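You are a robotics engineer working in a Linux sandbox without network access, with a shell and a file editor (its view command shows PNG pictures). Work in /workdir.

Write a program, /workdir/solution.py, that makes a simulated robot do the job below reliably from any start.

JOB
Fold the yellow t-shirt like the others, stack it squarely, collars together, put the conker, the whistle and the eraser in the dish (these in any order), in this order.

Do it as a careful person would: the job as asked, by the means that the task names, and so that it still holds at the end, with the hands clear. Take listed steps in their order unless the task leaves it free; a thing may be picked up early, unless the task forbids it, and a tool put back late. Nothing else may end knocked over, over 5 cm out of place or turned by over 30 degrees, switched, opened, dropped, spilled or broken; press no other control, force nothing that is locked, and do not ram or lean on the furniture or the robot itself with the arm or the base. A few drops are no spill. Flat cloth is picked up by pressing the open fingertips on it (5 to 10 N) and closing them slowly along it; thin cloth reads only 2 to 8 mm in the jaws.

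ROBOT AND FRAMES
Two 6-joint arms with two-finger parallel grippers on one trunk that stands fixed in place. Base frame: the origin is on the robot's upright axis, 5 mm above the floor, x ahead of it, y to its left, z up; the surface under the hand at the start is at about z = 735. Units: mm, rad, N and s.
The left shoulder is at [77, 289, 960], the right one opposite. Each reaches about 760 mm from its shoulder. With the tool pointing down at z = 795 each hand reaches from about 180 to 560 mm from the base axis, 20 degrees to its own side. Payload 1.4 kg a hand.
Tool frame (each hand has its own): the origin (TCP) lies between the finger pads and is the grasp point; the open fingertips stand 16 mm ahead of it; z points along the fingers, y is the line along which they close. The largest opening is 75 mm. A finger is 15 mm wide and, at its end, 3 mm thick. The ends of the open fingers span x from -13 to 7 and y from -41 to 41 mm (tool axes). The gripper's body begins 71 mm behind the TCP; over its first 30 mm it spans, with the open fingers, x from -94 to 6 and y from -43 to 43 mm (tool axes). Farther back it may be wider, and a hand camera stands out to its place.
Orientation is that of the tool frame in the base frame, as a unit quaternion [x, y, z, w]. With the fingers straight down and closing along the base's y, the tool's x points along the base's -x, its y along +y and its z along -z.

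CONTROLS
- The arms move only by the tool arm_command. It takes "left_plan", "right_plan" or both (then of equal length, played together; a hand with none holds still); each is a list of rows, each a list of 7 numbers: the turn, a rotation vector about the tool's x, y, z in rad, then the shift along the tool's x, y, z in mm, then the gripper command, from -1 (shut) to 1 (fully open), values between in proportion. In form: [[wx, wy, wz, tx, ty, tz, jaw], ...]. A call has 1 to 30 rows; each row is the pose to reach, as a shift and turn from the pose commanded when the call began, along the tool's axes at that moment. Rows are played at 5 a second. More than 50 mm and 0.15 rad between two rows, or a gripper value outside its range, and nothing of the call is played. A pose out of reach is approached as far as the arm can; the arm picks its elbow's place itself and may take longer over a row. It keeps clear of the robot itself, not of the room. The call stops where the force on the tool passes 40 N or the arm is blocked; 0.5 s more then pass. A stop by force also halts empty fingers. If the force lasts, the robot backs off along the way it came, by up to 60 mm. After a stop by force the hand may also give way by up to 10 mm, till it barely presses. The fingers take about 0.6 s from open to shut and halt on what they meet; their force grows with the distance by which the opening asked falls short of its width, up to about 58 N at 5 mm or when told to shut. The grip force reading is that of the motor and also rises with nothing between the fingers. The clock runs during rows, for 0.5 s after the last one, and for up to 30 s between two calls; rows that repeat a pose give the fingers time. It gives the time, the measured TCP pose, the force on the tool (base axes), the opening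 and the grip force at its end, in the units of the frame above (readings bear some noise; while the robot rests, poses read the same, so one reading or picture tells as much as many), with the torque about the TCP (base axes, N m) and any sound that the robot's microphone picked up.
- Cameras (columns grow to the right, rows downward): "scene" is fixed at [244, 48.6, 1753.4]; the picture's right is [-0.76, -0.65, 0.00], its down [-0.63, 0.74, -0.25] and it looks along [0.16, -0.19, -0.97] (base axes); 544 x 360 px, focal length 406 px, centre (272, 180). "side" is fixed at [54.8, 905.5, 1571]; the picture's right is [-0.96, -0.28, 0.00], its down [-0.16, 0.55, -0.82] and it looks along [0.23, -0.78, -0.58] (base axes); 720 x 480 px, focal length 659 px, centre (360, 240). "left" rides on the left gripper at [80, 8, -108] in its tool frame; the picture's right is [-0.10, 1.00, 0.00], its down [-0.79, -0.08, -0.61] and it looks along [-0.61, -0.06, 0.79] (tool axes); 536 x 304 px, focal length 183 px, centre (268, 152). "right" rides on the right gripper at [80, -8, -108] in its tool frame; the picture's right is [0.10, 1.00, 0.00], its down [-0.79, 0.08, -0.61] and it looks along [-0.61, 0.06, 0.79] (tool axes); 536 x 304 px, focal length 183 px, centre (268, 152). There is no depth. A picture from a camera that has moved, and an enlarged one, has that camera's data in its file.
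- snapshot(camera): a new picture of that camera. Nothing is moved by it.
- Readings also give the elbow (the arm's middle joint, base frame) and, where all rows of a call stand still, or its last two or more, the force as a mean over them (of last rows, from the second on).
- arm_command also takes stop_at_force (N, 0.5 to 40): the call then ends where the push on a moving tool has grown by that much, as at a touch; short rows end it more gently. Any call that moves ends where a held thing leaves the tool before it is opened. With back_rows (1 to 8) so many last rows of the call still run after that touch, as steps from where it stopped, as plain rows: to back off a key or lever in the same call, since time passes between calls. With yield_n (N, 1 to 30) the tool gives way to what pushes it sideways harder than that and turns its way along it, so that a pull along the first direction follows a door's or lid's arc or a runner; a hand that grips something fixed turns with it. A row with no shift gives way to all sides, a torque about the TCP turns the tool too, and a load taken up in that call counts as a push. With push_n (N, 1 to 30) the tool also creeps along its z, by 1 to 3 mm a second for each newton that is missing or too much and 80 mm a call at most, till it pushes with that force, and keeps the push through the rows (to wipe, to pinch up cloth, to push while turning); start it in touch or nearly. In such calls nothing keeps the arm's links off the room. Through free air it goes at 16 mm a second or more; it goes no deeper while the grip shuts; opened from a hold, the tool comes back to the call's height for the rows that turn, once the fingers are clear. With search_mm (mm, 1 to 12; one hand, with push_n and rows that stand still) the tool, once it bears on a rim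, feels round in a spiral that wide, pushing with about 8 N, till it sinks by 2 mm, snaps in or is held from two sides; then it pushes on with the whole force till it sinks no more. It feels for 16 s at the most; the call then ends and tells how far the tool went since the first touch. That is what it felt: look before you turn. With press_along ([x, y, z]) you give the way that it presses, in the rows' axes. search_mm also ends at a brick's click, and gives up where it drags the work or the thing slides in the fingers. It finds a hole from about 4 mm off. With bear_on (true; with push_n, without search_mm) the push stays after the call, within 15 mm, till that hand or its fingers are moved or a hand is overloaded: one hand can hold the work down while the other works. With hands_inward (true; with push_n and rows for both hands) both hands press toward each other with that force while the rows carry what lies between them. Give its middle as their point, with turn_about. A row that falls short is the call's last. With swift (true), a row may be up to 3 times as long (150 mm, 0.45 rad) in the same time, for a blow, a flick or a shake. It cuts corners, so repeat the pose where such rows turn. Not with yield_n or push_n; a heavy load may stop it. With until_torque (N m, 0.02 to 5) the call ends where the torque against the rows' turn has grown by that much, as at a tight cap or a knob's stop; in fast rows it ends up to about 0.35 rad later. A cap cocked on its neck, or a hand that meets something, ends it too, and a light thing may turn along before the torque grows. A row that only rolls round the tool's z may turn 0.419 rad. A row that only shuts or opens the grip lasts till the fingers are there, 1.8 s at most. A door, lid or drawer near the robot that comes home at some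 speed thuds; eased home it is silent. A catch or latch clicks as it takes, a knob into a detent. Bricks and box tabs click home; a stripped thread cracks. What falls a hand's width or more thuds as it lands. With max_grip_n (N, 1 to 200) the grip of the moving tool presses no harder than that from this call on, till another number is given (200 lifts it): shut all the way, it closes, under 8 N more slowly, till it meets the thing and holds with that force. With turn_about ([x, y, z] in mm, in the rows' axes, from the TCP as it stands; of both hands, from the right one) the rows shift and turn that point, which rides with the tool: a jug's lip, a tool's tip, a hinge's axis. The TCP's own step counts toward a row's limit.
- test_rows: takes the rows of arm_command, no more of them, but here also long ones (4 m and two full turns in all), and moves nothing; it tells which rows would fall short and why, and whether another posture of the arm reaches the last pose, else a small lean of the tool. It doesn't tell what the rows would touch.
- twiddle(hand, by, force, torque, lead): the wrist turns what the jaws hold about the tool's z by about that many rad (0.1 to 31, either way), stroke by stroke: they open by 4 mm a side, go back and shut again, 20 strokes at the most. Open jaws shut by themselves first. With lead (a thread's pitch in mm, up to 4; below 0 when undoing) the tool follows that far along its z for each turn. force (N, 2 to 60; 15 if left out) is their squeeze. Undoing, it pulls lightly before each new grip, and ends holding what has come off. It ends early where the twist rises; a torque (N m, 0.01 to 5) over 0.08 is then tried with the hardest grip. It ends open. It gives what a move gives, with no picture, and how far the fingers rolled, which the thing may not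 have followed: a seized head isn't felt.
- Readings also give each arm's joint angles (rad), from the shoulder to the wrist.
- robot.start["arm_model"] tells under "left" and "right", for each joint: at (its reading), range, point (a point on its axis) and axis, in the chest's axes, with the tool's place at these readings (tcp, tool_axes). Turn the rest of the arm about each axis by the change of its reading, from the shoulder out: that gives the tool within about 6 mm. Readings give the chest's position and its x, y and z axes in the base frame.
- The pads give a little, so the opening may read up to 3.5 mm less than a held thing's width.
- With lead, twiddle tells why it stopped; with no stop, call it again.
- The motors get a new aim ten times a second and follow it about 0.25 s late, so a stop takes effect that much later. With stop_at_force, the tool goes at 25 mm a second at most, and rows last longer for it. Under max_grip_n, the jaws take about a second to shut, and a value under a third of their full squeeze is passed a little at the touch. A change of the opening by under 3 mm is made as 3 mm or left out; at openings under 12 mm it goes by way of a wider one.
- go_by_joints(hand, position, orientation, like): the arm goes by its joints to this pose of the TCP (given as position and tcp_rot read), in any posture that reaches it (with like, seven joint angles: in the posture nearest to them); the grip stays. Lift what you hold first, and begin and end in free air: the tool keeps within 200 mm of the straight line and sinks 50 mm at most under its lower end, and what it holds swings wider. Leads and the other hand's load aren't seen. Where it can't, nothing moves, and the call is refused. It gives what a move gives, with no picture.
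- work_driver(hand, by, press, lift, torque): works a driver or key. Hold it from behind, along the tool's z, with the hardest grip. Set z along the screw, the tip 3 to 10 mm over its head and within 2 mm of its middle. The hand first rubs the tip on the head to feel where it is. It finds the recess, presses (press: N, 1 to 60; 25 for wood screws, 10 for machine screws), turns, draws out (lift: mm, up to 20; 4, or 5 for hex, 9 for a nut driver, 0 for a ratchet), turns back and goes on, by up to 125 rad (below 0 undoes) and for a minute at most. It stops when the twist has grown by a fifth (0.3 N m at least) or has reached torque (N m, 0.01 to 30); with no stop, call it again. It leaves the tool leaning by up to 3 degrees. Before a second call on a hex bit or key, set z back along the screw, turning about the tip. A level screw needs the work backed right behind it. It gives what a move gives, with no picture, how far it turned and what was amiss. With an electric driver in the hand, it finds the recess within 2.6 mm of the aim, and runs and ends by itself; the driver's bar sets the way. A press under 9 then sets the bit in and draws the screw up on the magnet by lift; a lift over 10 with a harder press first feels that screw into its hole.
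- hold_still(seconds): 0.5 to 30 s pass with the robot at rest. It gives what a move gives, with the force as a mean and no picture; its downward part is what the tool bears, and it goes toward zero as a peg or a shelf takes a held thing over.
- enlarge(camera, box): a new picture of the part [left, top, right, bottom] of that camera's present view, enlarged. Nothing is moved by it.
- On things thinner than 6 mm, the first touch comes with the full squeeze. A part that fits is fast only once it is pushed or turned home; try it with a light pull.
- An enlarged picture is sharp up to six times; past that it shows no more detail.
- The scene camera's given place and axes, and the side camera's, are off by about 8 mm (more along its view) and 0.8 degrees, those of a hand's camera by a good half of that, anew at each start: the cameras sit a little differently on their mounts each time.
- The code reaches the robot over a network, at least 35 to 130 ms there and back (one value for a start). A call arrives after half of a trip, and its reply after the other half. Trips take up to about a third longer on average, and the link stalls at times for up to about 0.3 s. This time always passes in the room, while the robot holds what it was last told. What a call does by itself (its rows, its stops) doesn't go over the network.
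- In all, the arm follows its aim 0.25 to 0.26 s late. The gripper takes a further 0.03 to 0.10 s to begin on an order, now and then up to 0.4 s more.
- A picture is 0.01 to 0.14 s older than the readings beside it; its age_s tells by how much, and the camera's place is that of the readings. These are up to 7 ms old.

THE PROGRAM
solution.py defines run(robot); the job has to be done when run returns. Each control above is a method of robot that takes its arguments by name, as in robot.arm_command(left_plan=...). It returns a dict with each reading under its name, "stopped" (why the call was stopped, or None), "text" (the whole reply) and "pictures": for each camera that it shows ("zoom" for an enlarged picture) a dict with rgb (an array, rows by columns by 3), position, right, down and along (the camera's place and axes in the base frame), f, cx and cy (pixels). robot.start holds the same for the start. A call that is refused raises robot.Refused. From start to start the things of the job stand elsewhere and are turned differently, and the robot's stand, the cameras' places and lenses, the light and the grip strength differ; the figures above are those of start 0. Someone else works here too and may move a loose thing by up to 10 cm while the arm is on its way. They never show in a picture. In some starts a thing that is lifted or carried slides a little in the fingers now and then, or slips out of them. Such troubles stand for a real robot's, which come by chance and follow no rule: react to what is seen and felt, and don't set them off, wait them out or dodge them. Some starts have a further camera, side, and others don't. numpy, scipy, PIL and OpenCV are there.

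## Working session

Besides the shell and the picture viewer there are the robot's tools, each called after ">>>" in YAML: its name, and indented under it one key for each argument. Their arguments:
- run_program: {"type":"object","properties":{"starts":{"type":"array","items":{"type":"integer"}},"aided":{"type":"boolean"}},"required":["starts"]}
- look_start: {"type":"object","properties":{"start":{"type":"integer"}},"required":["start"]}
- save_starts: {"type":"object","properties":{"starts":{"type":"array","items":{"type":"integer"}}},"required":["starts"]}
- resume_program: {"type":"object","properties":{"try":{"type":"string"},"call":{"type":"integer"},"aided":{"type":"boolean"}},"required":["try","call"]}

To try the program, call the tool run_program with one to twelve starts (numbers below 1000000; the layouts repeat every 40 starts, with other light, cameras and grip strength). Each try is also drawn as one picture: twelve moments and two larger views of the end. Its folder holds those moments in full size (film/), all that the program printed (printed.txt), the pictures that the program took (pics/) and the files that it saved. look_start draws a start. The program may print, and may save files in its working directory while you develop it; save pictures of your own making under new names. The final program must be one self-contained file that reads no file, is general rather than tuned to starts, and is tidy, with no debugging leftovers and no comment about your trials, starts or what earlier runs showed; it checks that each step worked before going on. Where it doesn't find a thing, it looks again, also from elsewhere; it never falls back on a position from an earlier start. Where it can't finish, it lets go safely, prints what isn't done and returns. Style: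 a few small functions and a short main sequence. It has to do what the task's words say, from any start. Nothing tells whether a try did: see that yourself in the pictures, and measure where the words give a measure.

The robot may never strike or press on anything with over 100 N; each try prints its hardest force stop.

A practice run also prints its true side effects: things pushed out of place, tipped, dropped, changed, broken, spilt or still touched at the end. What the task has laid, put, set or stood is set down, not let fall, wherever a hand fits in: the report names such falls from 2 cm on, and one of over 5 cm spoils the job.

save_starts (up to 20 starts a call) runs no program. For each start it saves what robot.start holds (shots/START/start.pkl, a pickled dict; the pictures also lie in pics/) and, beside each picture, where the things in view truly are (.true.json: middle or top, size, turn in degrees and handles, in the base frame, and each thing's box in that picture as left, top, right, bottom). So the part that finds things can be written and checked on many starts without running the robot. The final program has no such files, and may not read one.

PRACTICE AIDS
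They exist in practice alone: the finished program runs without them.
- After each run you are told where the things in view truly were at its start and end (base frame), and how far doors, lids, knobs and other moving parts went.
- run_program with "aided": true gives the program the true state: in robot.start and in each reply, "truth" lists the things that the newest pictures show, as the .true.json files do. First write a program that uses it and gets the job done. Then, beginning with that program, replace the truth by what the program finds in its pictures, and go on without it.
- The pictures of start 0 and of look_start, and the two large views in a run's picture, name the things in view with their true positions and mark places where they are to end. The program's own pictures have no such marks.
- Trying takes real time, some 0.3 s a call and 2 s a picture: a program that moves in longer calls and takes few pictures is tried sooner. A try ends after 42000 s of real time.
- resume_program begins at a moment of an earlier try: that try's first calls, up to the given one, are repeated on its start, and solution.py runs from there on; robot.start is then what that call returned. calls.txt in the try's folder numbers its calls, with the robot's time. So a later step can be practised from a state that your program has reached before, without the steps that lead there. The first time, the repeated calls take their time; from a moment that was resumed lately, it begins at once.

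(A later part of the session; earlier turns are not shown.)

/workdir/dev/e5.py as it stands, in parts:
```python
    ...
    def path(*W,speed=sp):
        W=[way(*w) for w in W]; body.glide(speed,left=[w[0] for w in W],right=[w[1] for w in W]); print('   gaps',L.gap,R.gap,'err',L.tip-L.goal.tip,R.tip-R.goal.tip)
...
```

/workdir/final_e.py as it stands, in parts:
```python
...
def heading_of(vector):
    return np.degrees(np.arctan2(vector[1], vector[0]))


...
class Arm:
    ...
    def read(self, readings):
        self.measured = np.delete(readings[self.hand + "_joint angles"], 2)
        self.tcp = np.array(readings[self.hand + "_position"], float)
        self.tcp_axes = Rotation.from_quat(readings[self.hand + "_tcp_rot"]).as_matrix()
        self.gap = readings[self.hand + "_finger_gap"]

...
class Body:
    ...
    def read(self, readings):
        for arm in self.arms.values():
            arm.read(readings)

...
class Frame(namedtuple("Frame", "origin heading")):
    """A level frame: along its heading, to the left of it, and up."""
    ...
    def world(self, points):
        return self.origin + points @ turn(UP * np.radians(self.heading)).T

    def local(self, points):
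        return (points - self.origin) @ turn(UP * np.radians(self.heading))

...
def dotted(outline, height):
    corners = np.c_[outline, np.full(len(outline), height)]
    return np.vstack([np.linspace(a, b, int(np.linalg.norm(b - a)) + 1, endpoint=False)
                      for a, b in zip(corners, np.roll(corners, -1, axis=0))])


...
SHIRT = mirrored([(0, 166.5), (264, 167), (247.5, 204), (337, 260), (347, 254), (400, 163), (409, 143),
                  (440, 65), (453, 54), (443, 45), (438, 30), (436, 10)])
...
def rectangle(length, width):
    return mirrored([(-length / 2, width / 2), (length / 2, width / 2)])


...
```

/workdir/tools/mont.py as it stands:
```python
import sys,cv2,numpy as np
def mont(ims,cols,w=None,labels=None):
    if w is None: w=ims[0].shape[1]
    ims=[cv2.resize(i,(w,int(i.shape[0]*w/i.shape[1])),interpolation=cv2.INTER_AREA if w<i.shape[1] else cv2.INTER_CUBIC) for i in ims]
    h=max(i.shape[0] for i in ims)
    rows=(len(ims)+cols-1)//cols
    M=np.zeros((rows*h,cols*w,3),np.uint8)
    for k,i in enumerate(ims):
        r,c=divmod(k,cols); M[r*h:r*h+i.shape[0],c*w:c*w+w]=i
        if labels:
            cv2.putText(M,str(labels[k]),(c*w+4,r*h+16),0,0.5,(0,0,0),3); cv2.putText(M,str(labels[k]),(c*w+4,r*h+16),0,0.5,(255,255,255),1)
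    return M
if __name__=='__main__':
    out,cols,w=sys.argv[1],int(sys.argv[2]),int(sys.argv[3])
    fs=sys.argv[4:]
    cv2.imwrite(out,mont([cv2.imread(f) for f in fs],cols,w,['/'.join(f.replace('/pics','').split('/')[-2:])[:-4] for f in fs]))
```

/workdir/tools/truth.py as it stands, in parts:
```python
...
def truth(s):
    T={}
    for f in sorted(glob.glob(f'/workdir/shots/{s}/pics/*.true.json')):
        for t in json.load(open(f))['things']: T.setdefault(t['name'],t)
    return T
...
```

View /workdir/view/b.png

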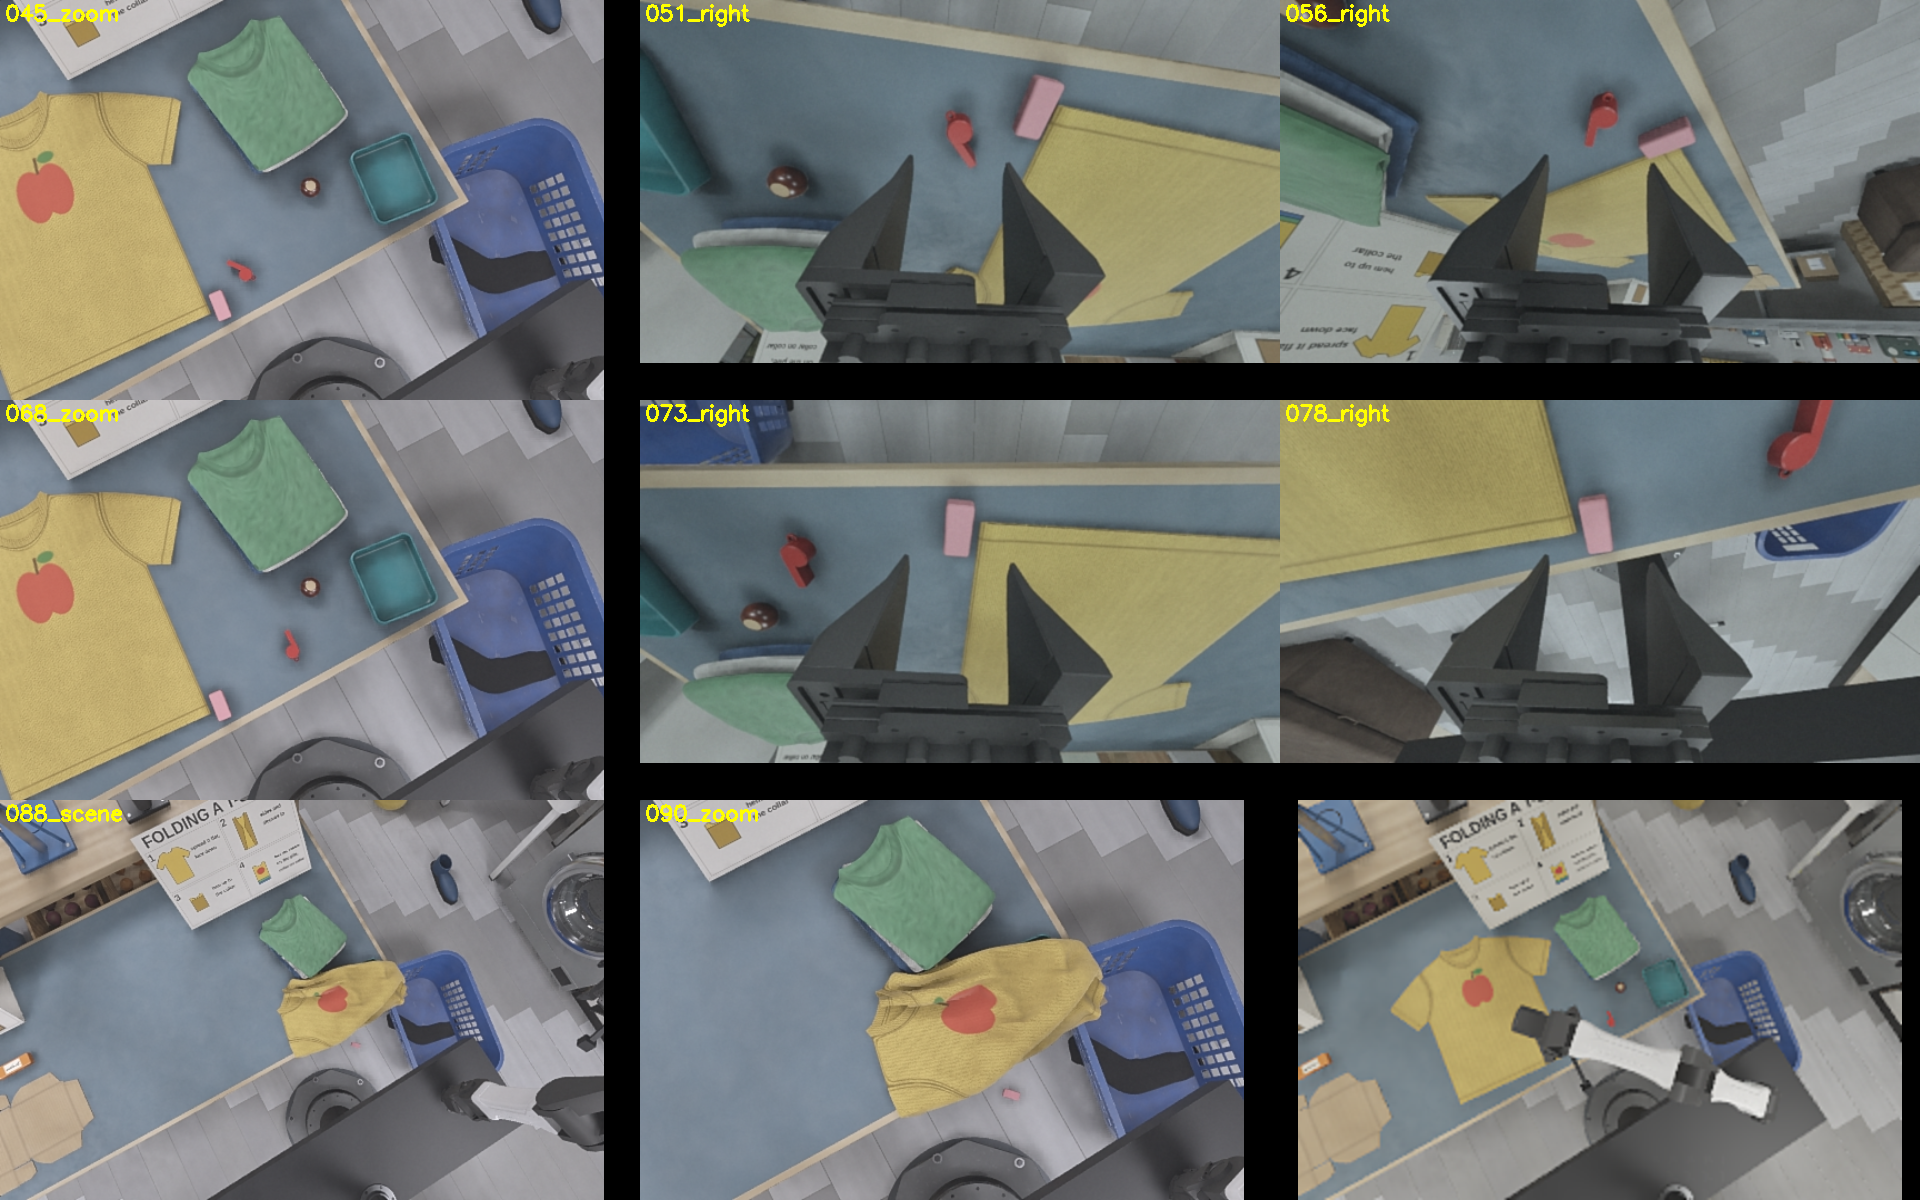

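>>> resume_program:
  try: "053_start749"
  call: 62

```text
start 749: the program ran to its end; ended at 107 s after 3 calls; force stops 0; side effects: none; picture: runs/057_start749/film.png
truly, at the start (base frame, mm): yellow t-shirt middle [651.0, 197.0, 742.0], its own corners (two of the hem, then the upper outer ends) [[440.0, 389.0, 741.0], [402.0, 58.0, 742.0], [736.0, -66.0, 742.0], [794.0, 435.0, 742.0]], the middle of its top edge [852.0, 174.0, 741.0], 100% lying open; conker middle [492.0, -180.0, 751.0], turned -107.0 degrees; finds dish top [435.0, -299.0, 743.0], turned -9.0 degrees; whistle middle [435.0, -13.0, 748.0], turned -144.0 degrees; eraser middle [405.0, 39.0, 747.0], turned -8.0 degrees; dish middle [435.0, -299.0, 753.0], turned -9.0 degrees
truly, at the end (base frame, mm): yellow t-shirt middle [651.0, 197.0, 742.0], its own corners (two of the hem, then the upper outer ends) [[440.0, 389.0, 741.0], [402.0, 58.0, 742.0], [736.0, -66.0, 742.0], [794.0, 435.0, 742.0]], the middle of its top edge [852.0, 174.0, 741.0], 100% lying open; conker middle [492.0, -180.0, 751.0], turned -107.0 degrees; finds dish top [435.0, -299.0, 743.0], turned -9.0 degrees; whistle middle [430.0, -102.0, 748.0], turned 176.0 degrees; eraser middle [405.0, 39.0, 747.0], turned -8.0 degrees; dish middle [435.0, -299.0, 753.0], turned -9.0 degrees; folded green t-shirt middle [657.0, -194.0, 791.0], turned -87.0 degrees; folded white t-shirt middle [663.0, -196.0, 770.0], turned -86.0 degrees; folded blue t-shirt middle [669.0, -191.0, 749.0], turned -88.0 degrees
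{'stopped': None, 'right_position': [398.5, 37.1, 812.1], 'right_tcp_rot': [0.982, -0.187, -0.007, 0.006], 'right_ft_force': [-0.3, -1.4, 1.8], 'right_moment': [-0.04, 0.06, -0.02], 'right_finger_gap': 65.5, 'right_grasp_force': 0.0, 'right_joint angles': [0.869, 0.887, 0.0, 1.222, 1.051, 1.564, -1.897], 'right_elbow': [205.0, -128.9, 1127.1]}
```

```bash
cd /workdir && cp final_e.py solution.py && python3 tools/mont.py view/b.png 3 640 runs/054_start749/pics/08*.png; cat tools/truth.py; ls shots | wc -l; ls shots | tr '\n' ' '; cat tools/lay.py | head -40; cat tools/places.py; cat tools/aside.py
```

```text
import json,glob,sys,numpy as np,pickle
def truth(s):
    T={}
    for f in sorted(glob.glob(f'/workdir/shots/{s}/pics/*.true.json')):
        for t in json.load(open(f))['things']: T.setdefault(t['name'],t)
    return T
def start(s): return pickle.load(open(f'/workdir/shots/{s}/start.pkl','rb'))
if __name__=='__main__':
  for s in map(int,sys.argv[1:]):
    T=truth(s); d=start(s)
    print('==',s,d['left_position'],d['right_position'],d['chest position'],{c:(list(map(float,p['position'])),p['f'],p['rgb'].shape) for c,p in d['pictures'].items() if c in('scene','side')})
    for n,t in T.items():
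        print('  ',{k:v for k,v in t.items() if k not in('box','corners','tilt')})
118
0 1 10 11 12 120 121 122 123 124 125 126 127 128 129 13 130 131 132 133 134 135 136 137 138 139 14 15 16 160 161 162 163 164 165 166 167 168 169 17 170 171 172 173 174 175 176 177 178 179 18 19 2 20 200 201 202 203 204 205 207 208 209 21 210 211 212 213 214 215 216 217 218 219 22 23 24 249 25 254 26 27 28 289 29 294 3 30 31 32 329 33 34 35 36 369 37 38 39 4 409 41 42 449 46 489 49 5 52 54 59 6 7 8 82 89 9 99 import sys; sys.path[:0]=['/workdir/tools','/workdir/dev']
from truth import *
import caps
exec(open('/workdir/dev/p1.py').read()+open('/workdir/dev/p2.py').read())
np.set_printoptions(precision=0,suppress=True,linewidth=200)
def layout(s):
    T=truth(s)
    if s==2: T={**truth(42),**T}
    t=T['yellow t-shirt']; c=np.array(t['own_corners']); o=(c[0]+c[1])/2; o[2]=T['conker']['foot_top_z'][0]
    return Frame(o,heading_of(np.array(t['neck'])-o)),T
def q7(h,tip,axes,sp=0.08):
    q=inverse(h,tip,axes)
    return np.insert(q,2,0) if np.all(q>JOINT_MIN+sp) and np.all(q<JOINT_MAX-sp) else None
if __name__=='__main__':
  for s in range(20):
    F,T=layout(s); S=F.at(405,-94); H=F.at(20,-85); best=(-999,)
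    QL=[(hl,tl,q) for hl in(-25,-10,0) for tl in(20,30,38,45) for q in[q7('left',S,tool_axes(F.heading+hl,tl))] if q is not None]
    QR=[(hr,tr,q,caps.beam('right',q)[0]) for hr in(30,45,60,75,90) for tr in(25,35,45) for q in[q7('right',H,tool_axes(F.heading+hr,tr))] if q is not None]
    res={}
    for hr,tr,qr,bm in QR:
        for hl,tl,ql in QL: res[hr]=max(res.get(hr,-99),round(min(caps.gap(ql,qr)[0],bm+10)))
    c=lambda n:np.array(T[n]['centre'][:2]).astype(int) if n in T else None
    print(s,F.origin[:2].astype(int),round(F.heading),'pile',c('folded green t-shirt'),'dish',c('dish'),'things',*[c(n) for n in('conker','whistle','eraser')],'L' if QL else '-','R' if QR else '-',list(res.items()))
import sys,glob; sys.argv=['x']; sys.path.insert(0,'/workdir/tools')
from dishview import *
from truth import start
class R: start=start(0)
ims=[]
for r in [d for p in('028','030','034','047') for d in sorted(glob.glob(f'runs/{p}_start*'))]:
    z=sorted(glob.glob(r+'/pics/*_zoom.png'))[0]; k=int(z[-12:-9]); W=load(r+'/pics/%03d_scene.png'%(k-1)); Z=load(z)
    s=Scene(R); s.height=741; s.note(W); s.note(Z); s.things=s.find_things(Z); shirt=spot_shirt([W]); s.eyes.look=lambda *a:W
    if not shirt: continue
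    floor=Floor(s,shirt); grid=np.array(list(product(range(270,500,20),range(-400,200,20),[s.height])))
    places=grid[(floor.room_at(grid)>28)&(shirt.local(grid)[:,1]<-290)]
    ch=Chart(Frame(np.array([400,-100,741.]),0),180,330,3.0); im=np.uint8(W.sample(W.rgb,ch.points))[...,::-1].copy()
    for c in ch.cells(places): cv2.circle(im,c.tolist(),1,(0,0,255),-1)
    im=im.transpose(1,0,2)[::-1,::-1].copy(); cv2.putText(im,r.split('start')[1],(2,14),0,.5,(255,255,255),2); ims.append(im)
while len(ims)%7: ims.append(ims[0]*0)
cv2.imwrite('view/b.png',np.vstack([np.hstack(ims[k:k+7]) for k in range(0,len(ims),7)]))
"""offline make_room on saved pictures: least gap between the things afterwards"""
import sys,glob,pickle; VAR=sys.argv[1]; sys.argv=['x']; sys.path.insert(0,'/workdir/tools')
import dishview as D, numpy as np
from truth import start
src=D.src
V={'a':[],'b':[('120) / 2','80)')],'c':[('120) / 2','100)')]}
for a,b in V[VAR]: assert a in src; src=src.replace(a,b)
G={}; exec(src,G)
class R: start=start(0)
out=[]
for r in [d for p in('028','030','034','047','049') for d in sorted(glob.glob(f'runs/{p}_start*'))]:
    z=sorted(glob.glob(r+'/pics/*_zoom.png'))[0]; k=int(z[-12:-9]); W=D.load(r+'/pics/%03d_scene.png'%(k-1)); Z=D.load(z)
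    s=G['Scene'](R); s.height=741; s.note(W)
    if not s.note(Z): continue
    s.things=s.find_things(Z); sh=G['spot_shirt']([W])
    if not sh: continue
    s.eyes.look=lambda *a:W; s.survey=lambda *a:None; log=[]
    def take(scene,thing,h):
        scene.things=[o for o in scene.things if o is not thing]; arm,pose,tilt=G['plan_grasp'](scene,thing,h); G['H']=thing,pose
        return arm,tilt,(G['thinned'](thing.points,6)-pose.tip)@pose.axes
    def down(body,arm,pose):
        t,p=G['H']; mv=lambda x:(x-p.tip)@p.axes@pose.axes.T+pose.tip; n=t._replace(points=mv(t.points),core=mv(t.core))
        log.append(arm.hand[0]+str(round(min(np.linalg.norm(o.points[:,None,:2]-n.points[:,:2],axis=2).min() for o in s.things)))); s.things.append(n)
    G.update(take=take,set_down=down,carry_over=lambda *a:None,let_go=lambda s:log.append('FAIL'))
    for a in s.body.arms.values(): a.gap=22
    G['make_room'](s,sh)
    if log: out.append(r.split('start')[1]+':'+','.join(log))
print(VAR,*out)
```

View /workdir/view/b.png

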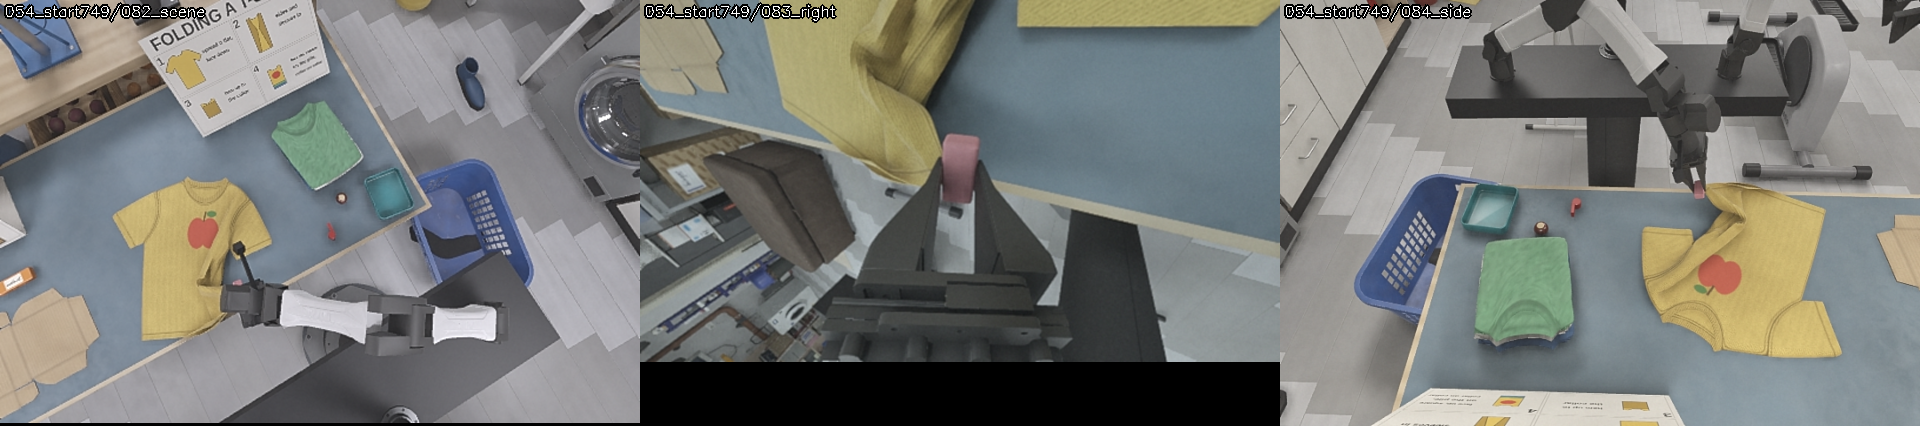

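>>> save_starts:
  starts: [79,119,159,199,239,279,319,359,399,439,479,519,559,599,639,679,759,799,839,749]

```text
shots/79: start.pkl, pics/000_scene.true.json, pics/000_right.true.json, pics/000_left.true.json, pics/000_side.true.json
shots/119: start.pkl, pics/000_scene.true.json, pics/000_right.true.json, pics/000_left.true.json, pics/000_side.true.json
shots/159: start.pkl, pics/000_scene.true.json, pics/000_right.true.json, pics/000_left.true.json, pics/000_side.true.json
shots/199: start.pkl, pics/000_scene.true.json, pics/000_right.true.json, pics/000_left.true.json, pics/000_side.true.json
shots/239: start.pkl, pics/000_scene.true.json, pics/000_right.true.json, pics/000_left.true.json, pics/000_side.true.json
shots/279: start.pkl, pics/000_scene.true.json, pics/000_right.true.json, pics/000_left.true.json, pics/000_side.true.json
shots/319: start.pkl, pics/000_scene.true.json, pics/000_right.true.json, pics/000_left.true.json, pics/000_side.true.json
shots/359: start.pkl, pics/000_scene.true.json, pics/000_right.true.json, pics/000_left.true.json, pics/000_side.true.json
shots/399: start.pkl, pics/000_scene.true.json, pics/000_right.true.json, pics/000_left.true.json, pics/000_side.true.json
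shots/439: start.pkl, pics/000_scene.true.json, pics/000_right.true.json, pics/000_left.true.json, pics/000_side.true.json
shots/479: start.pkl, pics/000_scene.true.json, pics/000_right.true.json, pics/000_left.true.json, pics/000_side.true.json
shots/519: start.pkl, pics/000_scene.true.json, pics/000_right.true.json, pics/000_left.true.json, pics/000_side.true.json
shots/559: start.pkl, pics/000_scene.true.json, pics/000_right.true.json, pics/000_left.true.json, pics/000_side.true.json
shots/599: start.pkl, pics/000_scene.true.json, pics/000_right.true.json, pics/000_left.true.json, pics/000_side.true.json
shots/639: start.pkl, pics/000_scene.true.json, pics/000_right.true.json, pics/000_left.true.json, pics/000_side.true.json
shots/679: start.pkl, pics/000_scene.true.json, pics/000_right.true.json, pics/000_left.true.json, pics/000_side.true.json
shots/759: start.pkl, pics/000_scene.true.json, pics/000_right.true.json, pics/000_left.true.json, pics/000_side.true.json
shots/799: start.pkl, pics/000_scene.true.json, pics/000_right.true.json, pics/000_left.true.json, pics/000_side.true.json
shots/839: start.pkl, pics/000_scene.true.json, pics/000_right.true.json, pics/000_left.true.json, pics/000_side.true.json
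shots/749: start.pkl, pics/000_scene.true.json, pics/000_right.true.json, pics/000_left.true.json, pics/000_side.true.json
```

```bash
cd /workdir && cat > tools/near.py <<'E'
import sys,os; sys.path[:0]=['/workdir/tools']
from truth import *
G={}; exec(open('/workdir/final_e.py').read(),G); globals().update({k:v for k,v in G.items() if k[0]!='_'})
out=[];hs={}
for s in sorted(map(int,os.listdir('shots'))):
    T=truth(s)
    try: t=T['yellow t-shirt']; c=np.array(t['own_corners']); o=(c[0]+c[1])/2
    except KeyError: continue
    F=Frame(o,heading_of(np.array(t['neck'])-o)); hs.setdefault(s%40,[]).append((s,round(F.heading)))
    D=F.world(dotted(SHIRT,0))[:,:2]
    for n,l,w in(('conker',26,26),('whistle',45,20),('eraser',45,22)):
        if n in T:
            P=Frame(np.array(T[n]['centre'],float),T[n]['yaw']).world(dotted(rectangle(l,w),0))[:,:2]
            out.append((round(cKDTree(D).query(P)[0].min()),s,n,F.local(np.array(T[n]['centre']))[:2].round().tolist()))
print(len(out)//3); [print(o) for o in sorted(out)[:25]]
for k in sorted(hs): print(k,hs[k])
E
python3 tools/near.py; grep -h SEEN runs/0[34]*/out.txt runs/0[34]*/printed.txt 2>/dev/null | awk '{print $2,$3,int($4)}' | sort | uniq -c
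```

```text
138
(7, 29, 'eraser', [5.0, -185.0])
(7, 749, 'eraser', [5.0, -185.0])
(21, 137, 'eraser', [155.0, -213.0])
(21, 177, 'eraser', [155.0, -213.0])
(21, 217, 'eraser', [155.0, -213.0])
(22, 6, 'eraser', [-5.0, -213.0])
(22, 17, 'eraser', [156.0, -213.0])
(22, 30, 'eraser', [59.0, -212.0])
(22, 46, 'eraser', [-5.0, -213.0])
(22, 126, 'eraser', [-5.0, -213.0])
(22, 166, 'eraser', [-5.0, -213.0])
(23, 14, 'whistle', [168.0, -213.0])
(23, 54, 'whistle', [168.0, -213.0])
(23, 134, 'whistle', [168.0, -213.0])
(23, 174, 'whistle', [168.0, -213.0])
(23, 214, 'whistle', [168.0, -213.0])
(23, 254, 'whistle', [168.0, -213.0])
(23, 294, 'whistle', [168.0, -213.0])
(25, 21, 'eraser', [67.0, -207.0])
(28, 32, 'conker', [42.0, -211.0])
(34, 36, 'eraser', [87.0, -220.0])
(35, 27, 'whistle', [109.0, -219.0])
(35, 34, 'eraser', [44.0, -214.0])
(38, 22, 'eraser', [130.0, -221.0])
(42, 34, 'conker', [132.0, -227.0])
0 [(0, -10), (120, -10), (160, -10), (200, -10)]
1 [(1, -6), (41, -6), (121, -6), (161, -6), (201, -6)]
2 [(2, -2), (42, -2), (82, -2), (122, -2), (162, -2), (202, -2)]
3 [(3, -3), (123, -3), (163, -3), (203, -3)]
4 [(4, -4), (124, -4), (164, -4), (204, -4)]
5 [(5, -3), (125, -3), (165, -3), (205, -3)]
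6 [(6, 3), (46, 3), (126, 3), (166, 3)]
7 [(7, -7), (127, -7), (167, -7), (207, -7)]
8 [(8, 1), (128, 1), (168, 1), (208, 1)]
9 [(9, -4), (49, -4), (89, -4), (129, -4), (169, -4), (209, -4), (249, -4), (289, -4), (329, -4), (369, -4), (409, -4), (449, -4), (489, -4)]
10 [(10, -4), (130, -4), (170, -4), (210, -4)]
11 [(11, 3), (131, 3), (171, 3), (211, 3)]
12 [(12, -6), (52, -6), (132, -6), (172, -6), (212, -6)]
13 [(13, -5), (133, -5), (173, -5), (213, -5)]
14 [(14, -9), (54, -9), (134, -9), (174, -9), (214, -9), (254, -9), (294, -9)]
15 [(15, -7), (135, -7), (175, -7), (215, -7)]
16 [(16, -11), (136, -11), (176, -11), (216, -11)]
17 [(17, -8), (137, -8), (177, -8), (217, -8)]
18 [(18, 2), (138, 2), (178, 2), (218, 3)]
19 [(19, 5), (59, 5), (99, 5), (139, 5), (179, 5), (219, 5)]
20 [(20, 5)]
21 [(21, -4)]
22 [(22, -1)]
23 [(23, -5)]
24 [(24, 2)]
25 [(25, -2)]
26 [(26, -11)]
27 [(27, -9)]
28 [(28, -6)]
29 [(29, -7), (749, -7)]
30 [(30, -9)]
31 [(31, -7)]
32 [(32, -2)]
33 [(33, -1)]
34 [(34, -1)]
35 [(35, -1)]
36 [(36, 2)]
37 [(37, -1)]
38 [(38, -9)]
39 [(39, 41), (79, -4), (119, 41), (159, -4), (199, -4), (239, -4), (279, -4), (319, -4), (359, -4), (399, 41), (439, -4), (479, 41), (519, 41), (559, -4), (599, -4), (639, -4), (679, -4), (759, 41), (799, -4), (839, -4)]
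      3 half l 1
     28 half l 2
      1 half l 3
      9 half s 1
     23 half s 2
      9 shirt l 2
     23 shirt l 3
      1 shirt l 4
     11 shirt s 2
      9 shirt s 3
```

```bash
cd /workdir && cat tools/ed.py; cat tools/dishview.py | head -20; sed -n 80,140p dev/x0.py; cat dev/r3.py; cat dev/keys.py; cat tools/sum.sh; cat dev/e17.py; cat tools/fin.py
```

```text
def sub(f,a,b,new):
    f='/workdir/dev/'+f+'.py'; s=open(f).read(); i=s.index(a); j=s.index(b,i) if b else len(s); open(f,'w').write(s[:i]+new+s[j:])
def rep(f,a,b):
    f='/workdir/dev/'+f+'.py'; s=open(f).read(); assert a in s,a; open(f,'w').write(s.replace(a,b))
import sys,json,glob,re
sys.path[:0]=['/workdir/tools']
src=''.join(open(f'/workdir/dev/p{k}.py').read() for k in range(1,7)); exec(src)
def load(path):
    d=json.load(open(path[:-4]+'.json')); rgb=cv2.imread(path)[...,::-1].copy(); cam=re.findall(r'_([a-z]+)\.png',path)[0]
    first=sorted(glob.glob(path.rsplit('/',1)[0]+f'/*_{cam if cam!="zoom" else "scene"}.png'))[1]
    t=table_colour(cv2.imread(first)[...,::-1])
    return Picture(cam,None,rgb,log_colour(rgb)-t,np.array(d['position'],float),Rotation.from_matrix(np.transpose([d['right'],d['down'],d['along']])).as_matrix(),d['f'],np.array([d['cx'],d['cy']]))
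if __name__=='__main__':
    ims=[]
    for p in sys.argv[1:]:
        P=load(p); im=P.rgb[...,::-1].copy()
        for u,v in P.border('dish','table'): im[int(v),int(u)]=(0,0,255)
        ims.append(im)
    while len(ims)%3: ims.append(ims[0]*0)
    cv2.imwrite('/workdir/view/a.png',np.vstack([np.hstack(ims[k:k+3]) for k in range(0,len(ims),3)]))
        X.grasp=None
        try: return real_take(*a)
        finally:
            if X.grasp: _,arm,pose,_=X.grasp; print('GOT',arm.gap,((arm.tip-pose.tip)@pose.axes).round()); X.n+=1; (X.pics or arm.gap<THIN) and snap(arm.hand,'g%d'%X.n)
    globals()['take']=logged_take
    wrap('fill_dish',None,lambda r,scene,**k:zoom('scene',scene.dish.origin,90,'dish'))
main=run
def run(robot):
    X.fake=type(robot).__name__=='Fake'
    if not X.fake: sys.stdout=open('out.txt','w',buffering=1)
    X.robot=robot; X.cams=robot.start['pictures']; X.id=start_id(robot); X.pics=True; keep=dict(globals())
    try: instrument(); experiment(robot)
    except Exception: traceback.print_exc(file=sys.stdout)
    sys.stdout=sys.__stdout__; globals().update(keep)

def experiment(robot):
    body=Body(robot)
    for c in('scene','side'):
        with suppress(robot.Refused): rep=robot.snapshot(camera=c); X.cams[c]=rep['pictures'][c]
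        if c=='scene': T={t['name']:t for t in rep['truth']}
    z=T['conker']['foot_top_z'][0]
    for arm,o in zip(body.arms.values(),OFFS): body.regain(arm); arm.offsets=np.radians(o); arm.jaw=EDGE_GRIPS[arm.hand].jaw
    poses={h:a.goal._replace(tip=np.r_[a.goal.tip[:2],z+2]) for h,a in body.arms.items()}
    hd=heading_of(poses['right'].tip-poses['left'].tip)+4.8; cloth=Frame(Frame(poses['right'].tip,hd).at(-422,-77,-2),hd)
    grips={h:g._replace(**V.get(h,{})) for h,g in EDGE_GRIPS.items()}
    poses={h:Pose(cloth.at(*grips[h][:2],2),turn(level(hd+90)*np.radians(grips[h].cant-EDGE_GRIPS[h].cant))@p.axes,grips[h].jaw) for h,p in poses.items()}
    poses={h:body.arms[h].leaned(*p[:3]) for h,p in poses.items()}
    def show(tag,F):
        t=[t for t in robot.snapshot(camera='scene')['truth'] if t['name']=='yellow t-shirt'][0]
        print(tag,str(F.local(np.array([*t['own_corners'][:2],t['neck']])).round().astype(int).tolist()).replace(' ',''),body.left.gap,body.right.gap,end=' ')
    print(V); show('flat',cloth)
    body.glide(**{h:body.arms[h].above(p,40) for h,p in poses.items()})
    close_on(body,cloth,grips,poses,V.get('force',PINCH_FORCE))
    zoom('side',cloth.at(350,77),130,'pin'); snap('right','pin')
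    span=distance(body.left.goal.tip,body.right.goal.tip)+10; start=Frame(np.r_[body.left.goal.tip[:2],z],hd)
    carry_cloth(body,150,*(edge_pair(body,start,span,h,0) for h in(110,230,400)))
    robot.hold_still(seconds=1); show('hang',Frame(body.right.tip,hd)); print();
def close_on(body,cloth,grips,poses,force):
    paths={}
    for hand,pose in poses.items():
        sweep=-grips[hand].sweep*level(cloth.heading); d=V.get('delay',0); w=max(d,0) if hand=='left' else max(-d,0)
        paths[hand]=[*body.arms[hand].landing(pose),*(Pose(pose.tip+part*sweep,turn(level(cloth.heading+90)*np.radians(V.get('more',0)*part**2*(hand=='right')))@pose.axes,(1-part)*pose.jaw,force) for part in (*[0]*w,*np.linspace(0,1,V.get('n',7)),*[1]*(1+abs(d)-w)))]
    try: body.glide(80,**paths)
    except Trouble as e: print('STOP',e); body.glide(80,**{hand:path[-1:]*4 for hand,path in paths.items()})
    body.glide(**{hand:body.arms[hand].above(body.arms[hand].goal,3) for hand in poses})
def instrument(): pass
KEYS={333.4: 47, 249.5: 44, 244.0: 0, 288.2: 1, 217.4: 2, 300.8: 3, 880.2: 4, 328.1: 5, 138.5: 6, 161.8: 7, 324.4: 8, 100.5: 9, 109.5: 10, 656.5: 11, 410.4: 12, 225.0: 13, 35.1: 14, 336.0: 15, 305.8: 16, 794.6: 17, 877.0: 18, 222.1: 19, 204.7: 41, 277.3: 42, 298.3: 46, 203.3: 49, 343.9: 52, 248.8: 54, 478.9: 59, 175.4: 82, 359.7: 89, 268.0: 99, 691.1: 129, 525.3: 169, 274.9: 209, -1.9: 249, 141.9: 289, 95.4: 329, 202.4: 369, 242.5: 409, 122.9: 449, 74.4: 489, 165.5: 138, 534.3: 174, 118.9: 134, 110.8: 176, 292.8: 165, 235.7: 175, 276.2: 131, 207.9: 162, 53.1: 160, 239.3: 132, 218.0: 137, 500.2: 128, 98.8: 163, 232.1: 177, 340.2: 126, 164.9: 130, 239.9: 171, 84.0: 172, 172.6: 164, 378.7: 125, 21.7: 173, 190.0: 178, 521.2: 168, 459.9: 139, 120.5: 136, 553.8: 122, 273.6: 120, 44.0: 121, 66.6: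 167, 588.9: 166, 315.2: 133, 668.6: 170, 349.4: 123, 739.0: 124, 60.7: 127, 229.9: 135, 614.1: 179, 131.1: 161, 216.1: 58}
def start_id(robot):
    p=robot.start['pictures'].get('scene') or robot.snapshot(camera='scene')['pictures']['scene']
    return KEYS.get(float(p['position'][0]))
#!/bin/bash
cd /workdir; for d in $(ls -d runs/$1_start* | sort -V); do echo -n "== ${d##*start} "; grep -v -E "^None|^CAL|^  File|^    |^Traceback|^THING|^PLAN|^SHOULDER|^FAR 0.0|${2:-XXX}" $d/out.txt | uniq | sed -E 's/ +/ /g; s/\. / /g; s/\.\]/]/g; s/, /,/g; s/PINCH (.)[a-z]*/P\1/; s/SHIRT //; s/ corners / /; s/ size None//; s/open //' | cut -c1-190 | tr '\n' '|'; echo; done

def experiment(robot):
    scene=Scene(robot); shirt=calibrate(scene.body,scene.eyes); scene.height=shirt.origin[2]; scene.survey(3); X.pics=False
    place=make_room(scene,shirt); doubled=fold_across(scene,bring_near(scene,shirt),place); scene.survey()
    body=scene.body; real=body.glide; X.k=0
    def shot():
        X.k+=1; g=body.right.goal
        if X.fake: return
        report('r%d'%X.k,zoom('scene',scene.pile.at(40,0,90),130,'r%d'%X.k),scene.pile); zoom('side',scene.pile.at(50,20,90),120,'r%d'%X.k); snap('right','r%d'%X.k)
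        print('  hand',scene.pile.local(body.right.tip).round(),'z',(turn(-UP*np.radians(scene.pile.heading))@g.axes[:,2]*10).round(),'y',(turn(-UP*np.radians(scene.pile.heading))@g.axes[:,1]*10).round(),body.right.gap)
    def glide(speed=120.,**p):
        if X.c==6 and X.k<4:
            if X.k==0: shot(); real(speed,**p); shot()
            else: real(speed,**{h:v[:3] for h,v in p.items()}); shot(); real(speed,**{h:v[3:] for h,v in p.items()}); shot()
        else: real(speed,**p)
    body.glide=glide
    wrap('close_on',None,lambda *a:snap('right','pinch'))
    fold_onto_pile(scene,doubled); pat_flat(scene)
"""top views + edge measures of unaided runs, from the program's own scene close-ups"""
import sys,glob; RUN=sys.argv[1]; sys.argv=['x']; sys.path.insert(0,'/workdir/tools')
from dishview import *
tiles=[]
for r in sorted(glob.glob(f'runs/{RUN}_start*'),key=lambda d:int(d.split('start')[1])):
    Z=[load(f) for f in sorted(glob.glob(r+'/pics/*_zoom.png'))]; h=741
    b=next(Z[0].blobs('green',h+58)); F=Frame(b.frame.at(0,0,-58),b.frame.heading); G=F.local(b.points)[:,:2]
    P=min(Z,key=lambda P:distance(P.project(F.at(0,0,100))/P.rgb.shape[1::-1],0.5)-P.focal/1e4)
    Y=F.local(next(P.blobs('yellow',h+84),b).points)[:,:2]
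    im=np.uint8(P.sample(P.rgb,Chart(Frame(F.at(0,0,84),F.heading),160,150,1.0).points)).transpose(1,0,2)[::-1,::-1,::-1].copy()
    cv2.rectangle(im,(150-95,160-115),(150+95,160+115),(255,0,255),1); cv2.putText(im,r.split('start')[1],(3,20),0,.7,(255,255,255),2); tiles.append(im)
    print(r.split('start')[1],'edges off',(Y.min(0)-G.min(0)).round(),(Y.max(0)-G.max(0)).round(),'size',np.ptp(Y,axis=0).round(),'green',np.ptp(G,axis=0).round())
while len(tiles)%6: tiles.append(tiles[0]*0)
cv2.imwrite('view/a.png',np.vstack([np.hstack(tiles[k:k+6]) for k in range(0,len(tiles),6)]))
```

```bash
cd /workdir && grep -n "^def \|^class " dev/p[1-6].py | awk -F: '{print $1}' | uniq -c; grep -ln "class Scene" dev/p*.py; grep -ln "def plan_grasp" dev/p*.py; grep -ln "def make_room" dev/p*.py; grep -ln "def hover" dev/p*.py; grep -ln "def run" dev/p*.py; cat tools/caps.py
```

```text
     13 dev/p1.py
     19 dev/p2.py
      6 dev/p3.py
      7 dev/p4.py
     13 dev/p5.py
     18 dev/p6.py
dev/p4.py
dev/p5.py
dev/p6.py
dev/p6.py
dev/p6.py
import sys,pickle,numpy as np; sys.path[:0]=['/workdir/dev']
from lib0 import MOUNT,rv
def frames(h,q):
    s=-1 if h=="left" else 1
    steps=[([0,0,0],[0,0,s],q[0]),([20,0,0],[0,1,0],q[1]),([0,0,264],[0,1,0],q[3]-np.pi/2),([245,0,60],[0,1,0],q[4]),([74,0,0],[0,0,-s],q[5]-np.pi/2),([0,0,0],[s,0,0],q[6])]
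    p=MOUNT[h].copy();R=np.eye(3);F=[]
    for t,a,v in steps:
        p=p+R@t; R=R@rv(np.array(a)*v); F.append((p,R))
    F.append((p+R@[166.3,0,-44],R@np.array([[0,0,1],[0,1,0],[-1,0,0.]]))); return F
X=pickle.load(open('/workdir/tools/coll.pkl','rb'))[0]; FR=[1,2,2,3,3,6,6,6,6,6]; TT=np.linspace(0,1,7)
NAMES=['upper','elbow','fore','w1','w2','hand','bodyA','bodyB','fingers','boom']
def balls(h,q):
    F=frames(h,q); L=X[:,None,:3]+TT[None,:,None]*(X[:,3:6]-X[:,:3])[:,None]
    return np.vstack([F[f][0]+L[c]@F[f][1].T for c,f in enumerate(FR)]),np.repeat(X[:,6],7)
def gap(ql,qr):
    (a,r),(b,_)=balls('left',ql),balls('right',qr); d=np.linalg.norm(a[:,None]-b,axis=2)-r[:,None]-r; i,j=np.unravel_index(d.argmin(),d.shape)
    return d.min(),NAMES[i//7],NAMES[j//7]
def beam(h,q):
    a,r=balls(h,q); a=a[21:]; r=r[21:]; dx=a[:,0]-170; dz=np.maximum(a[:,2]-880,800-a[:,2])
    d=np.hypot(np.maximum(dx,0),np.maximum(dz,0))+np.minimum(np.maximum(dx,dz),0)-r
    return d.min(),NAMES[3+d.argmin()//7]
def table(h,q,z):
    a,r=balls(h,q); d=a[:,2]-r-z; d[56:63]=99; return d.min(),NAMES[d.argmin()//7]
```

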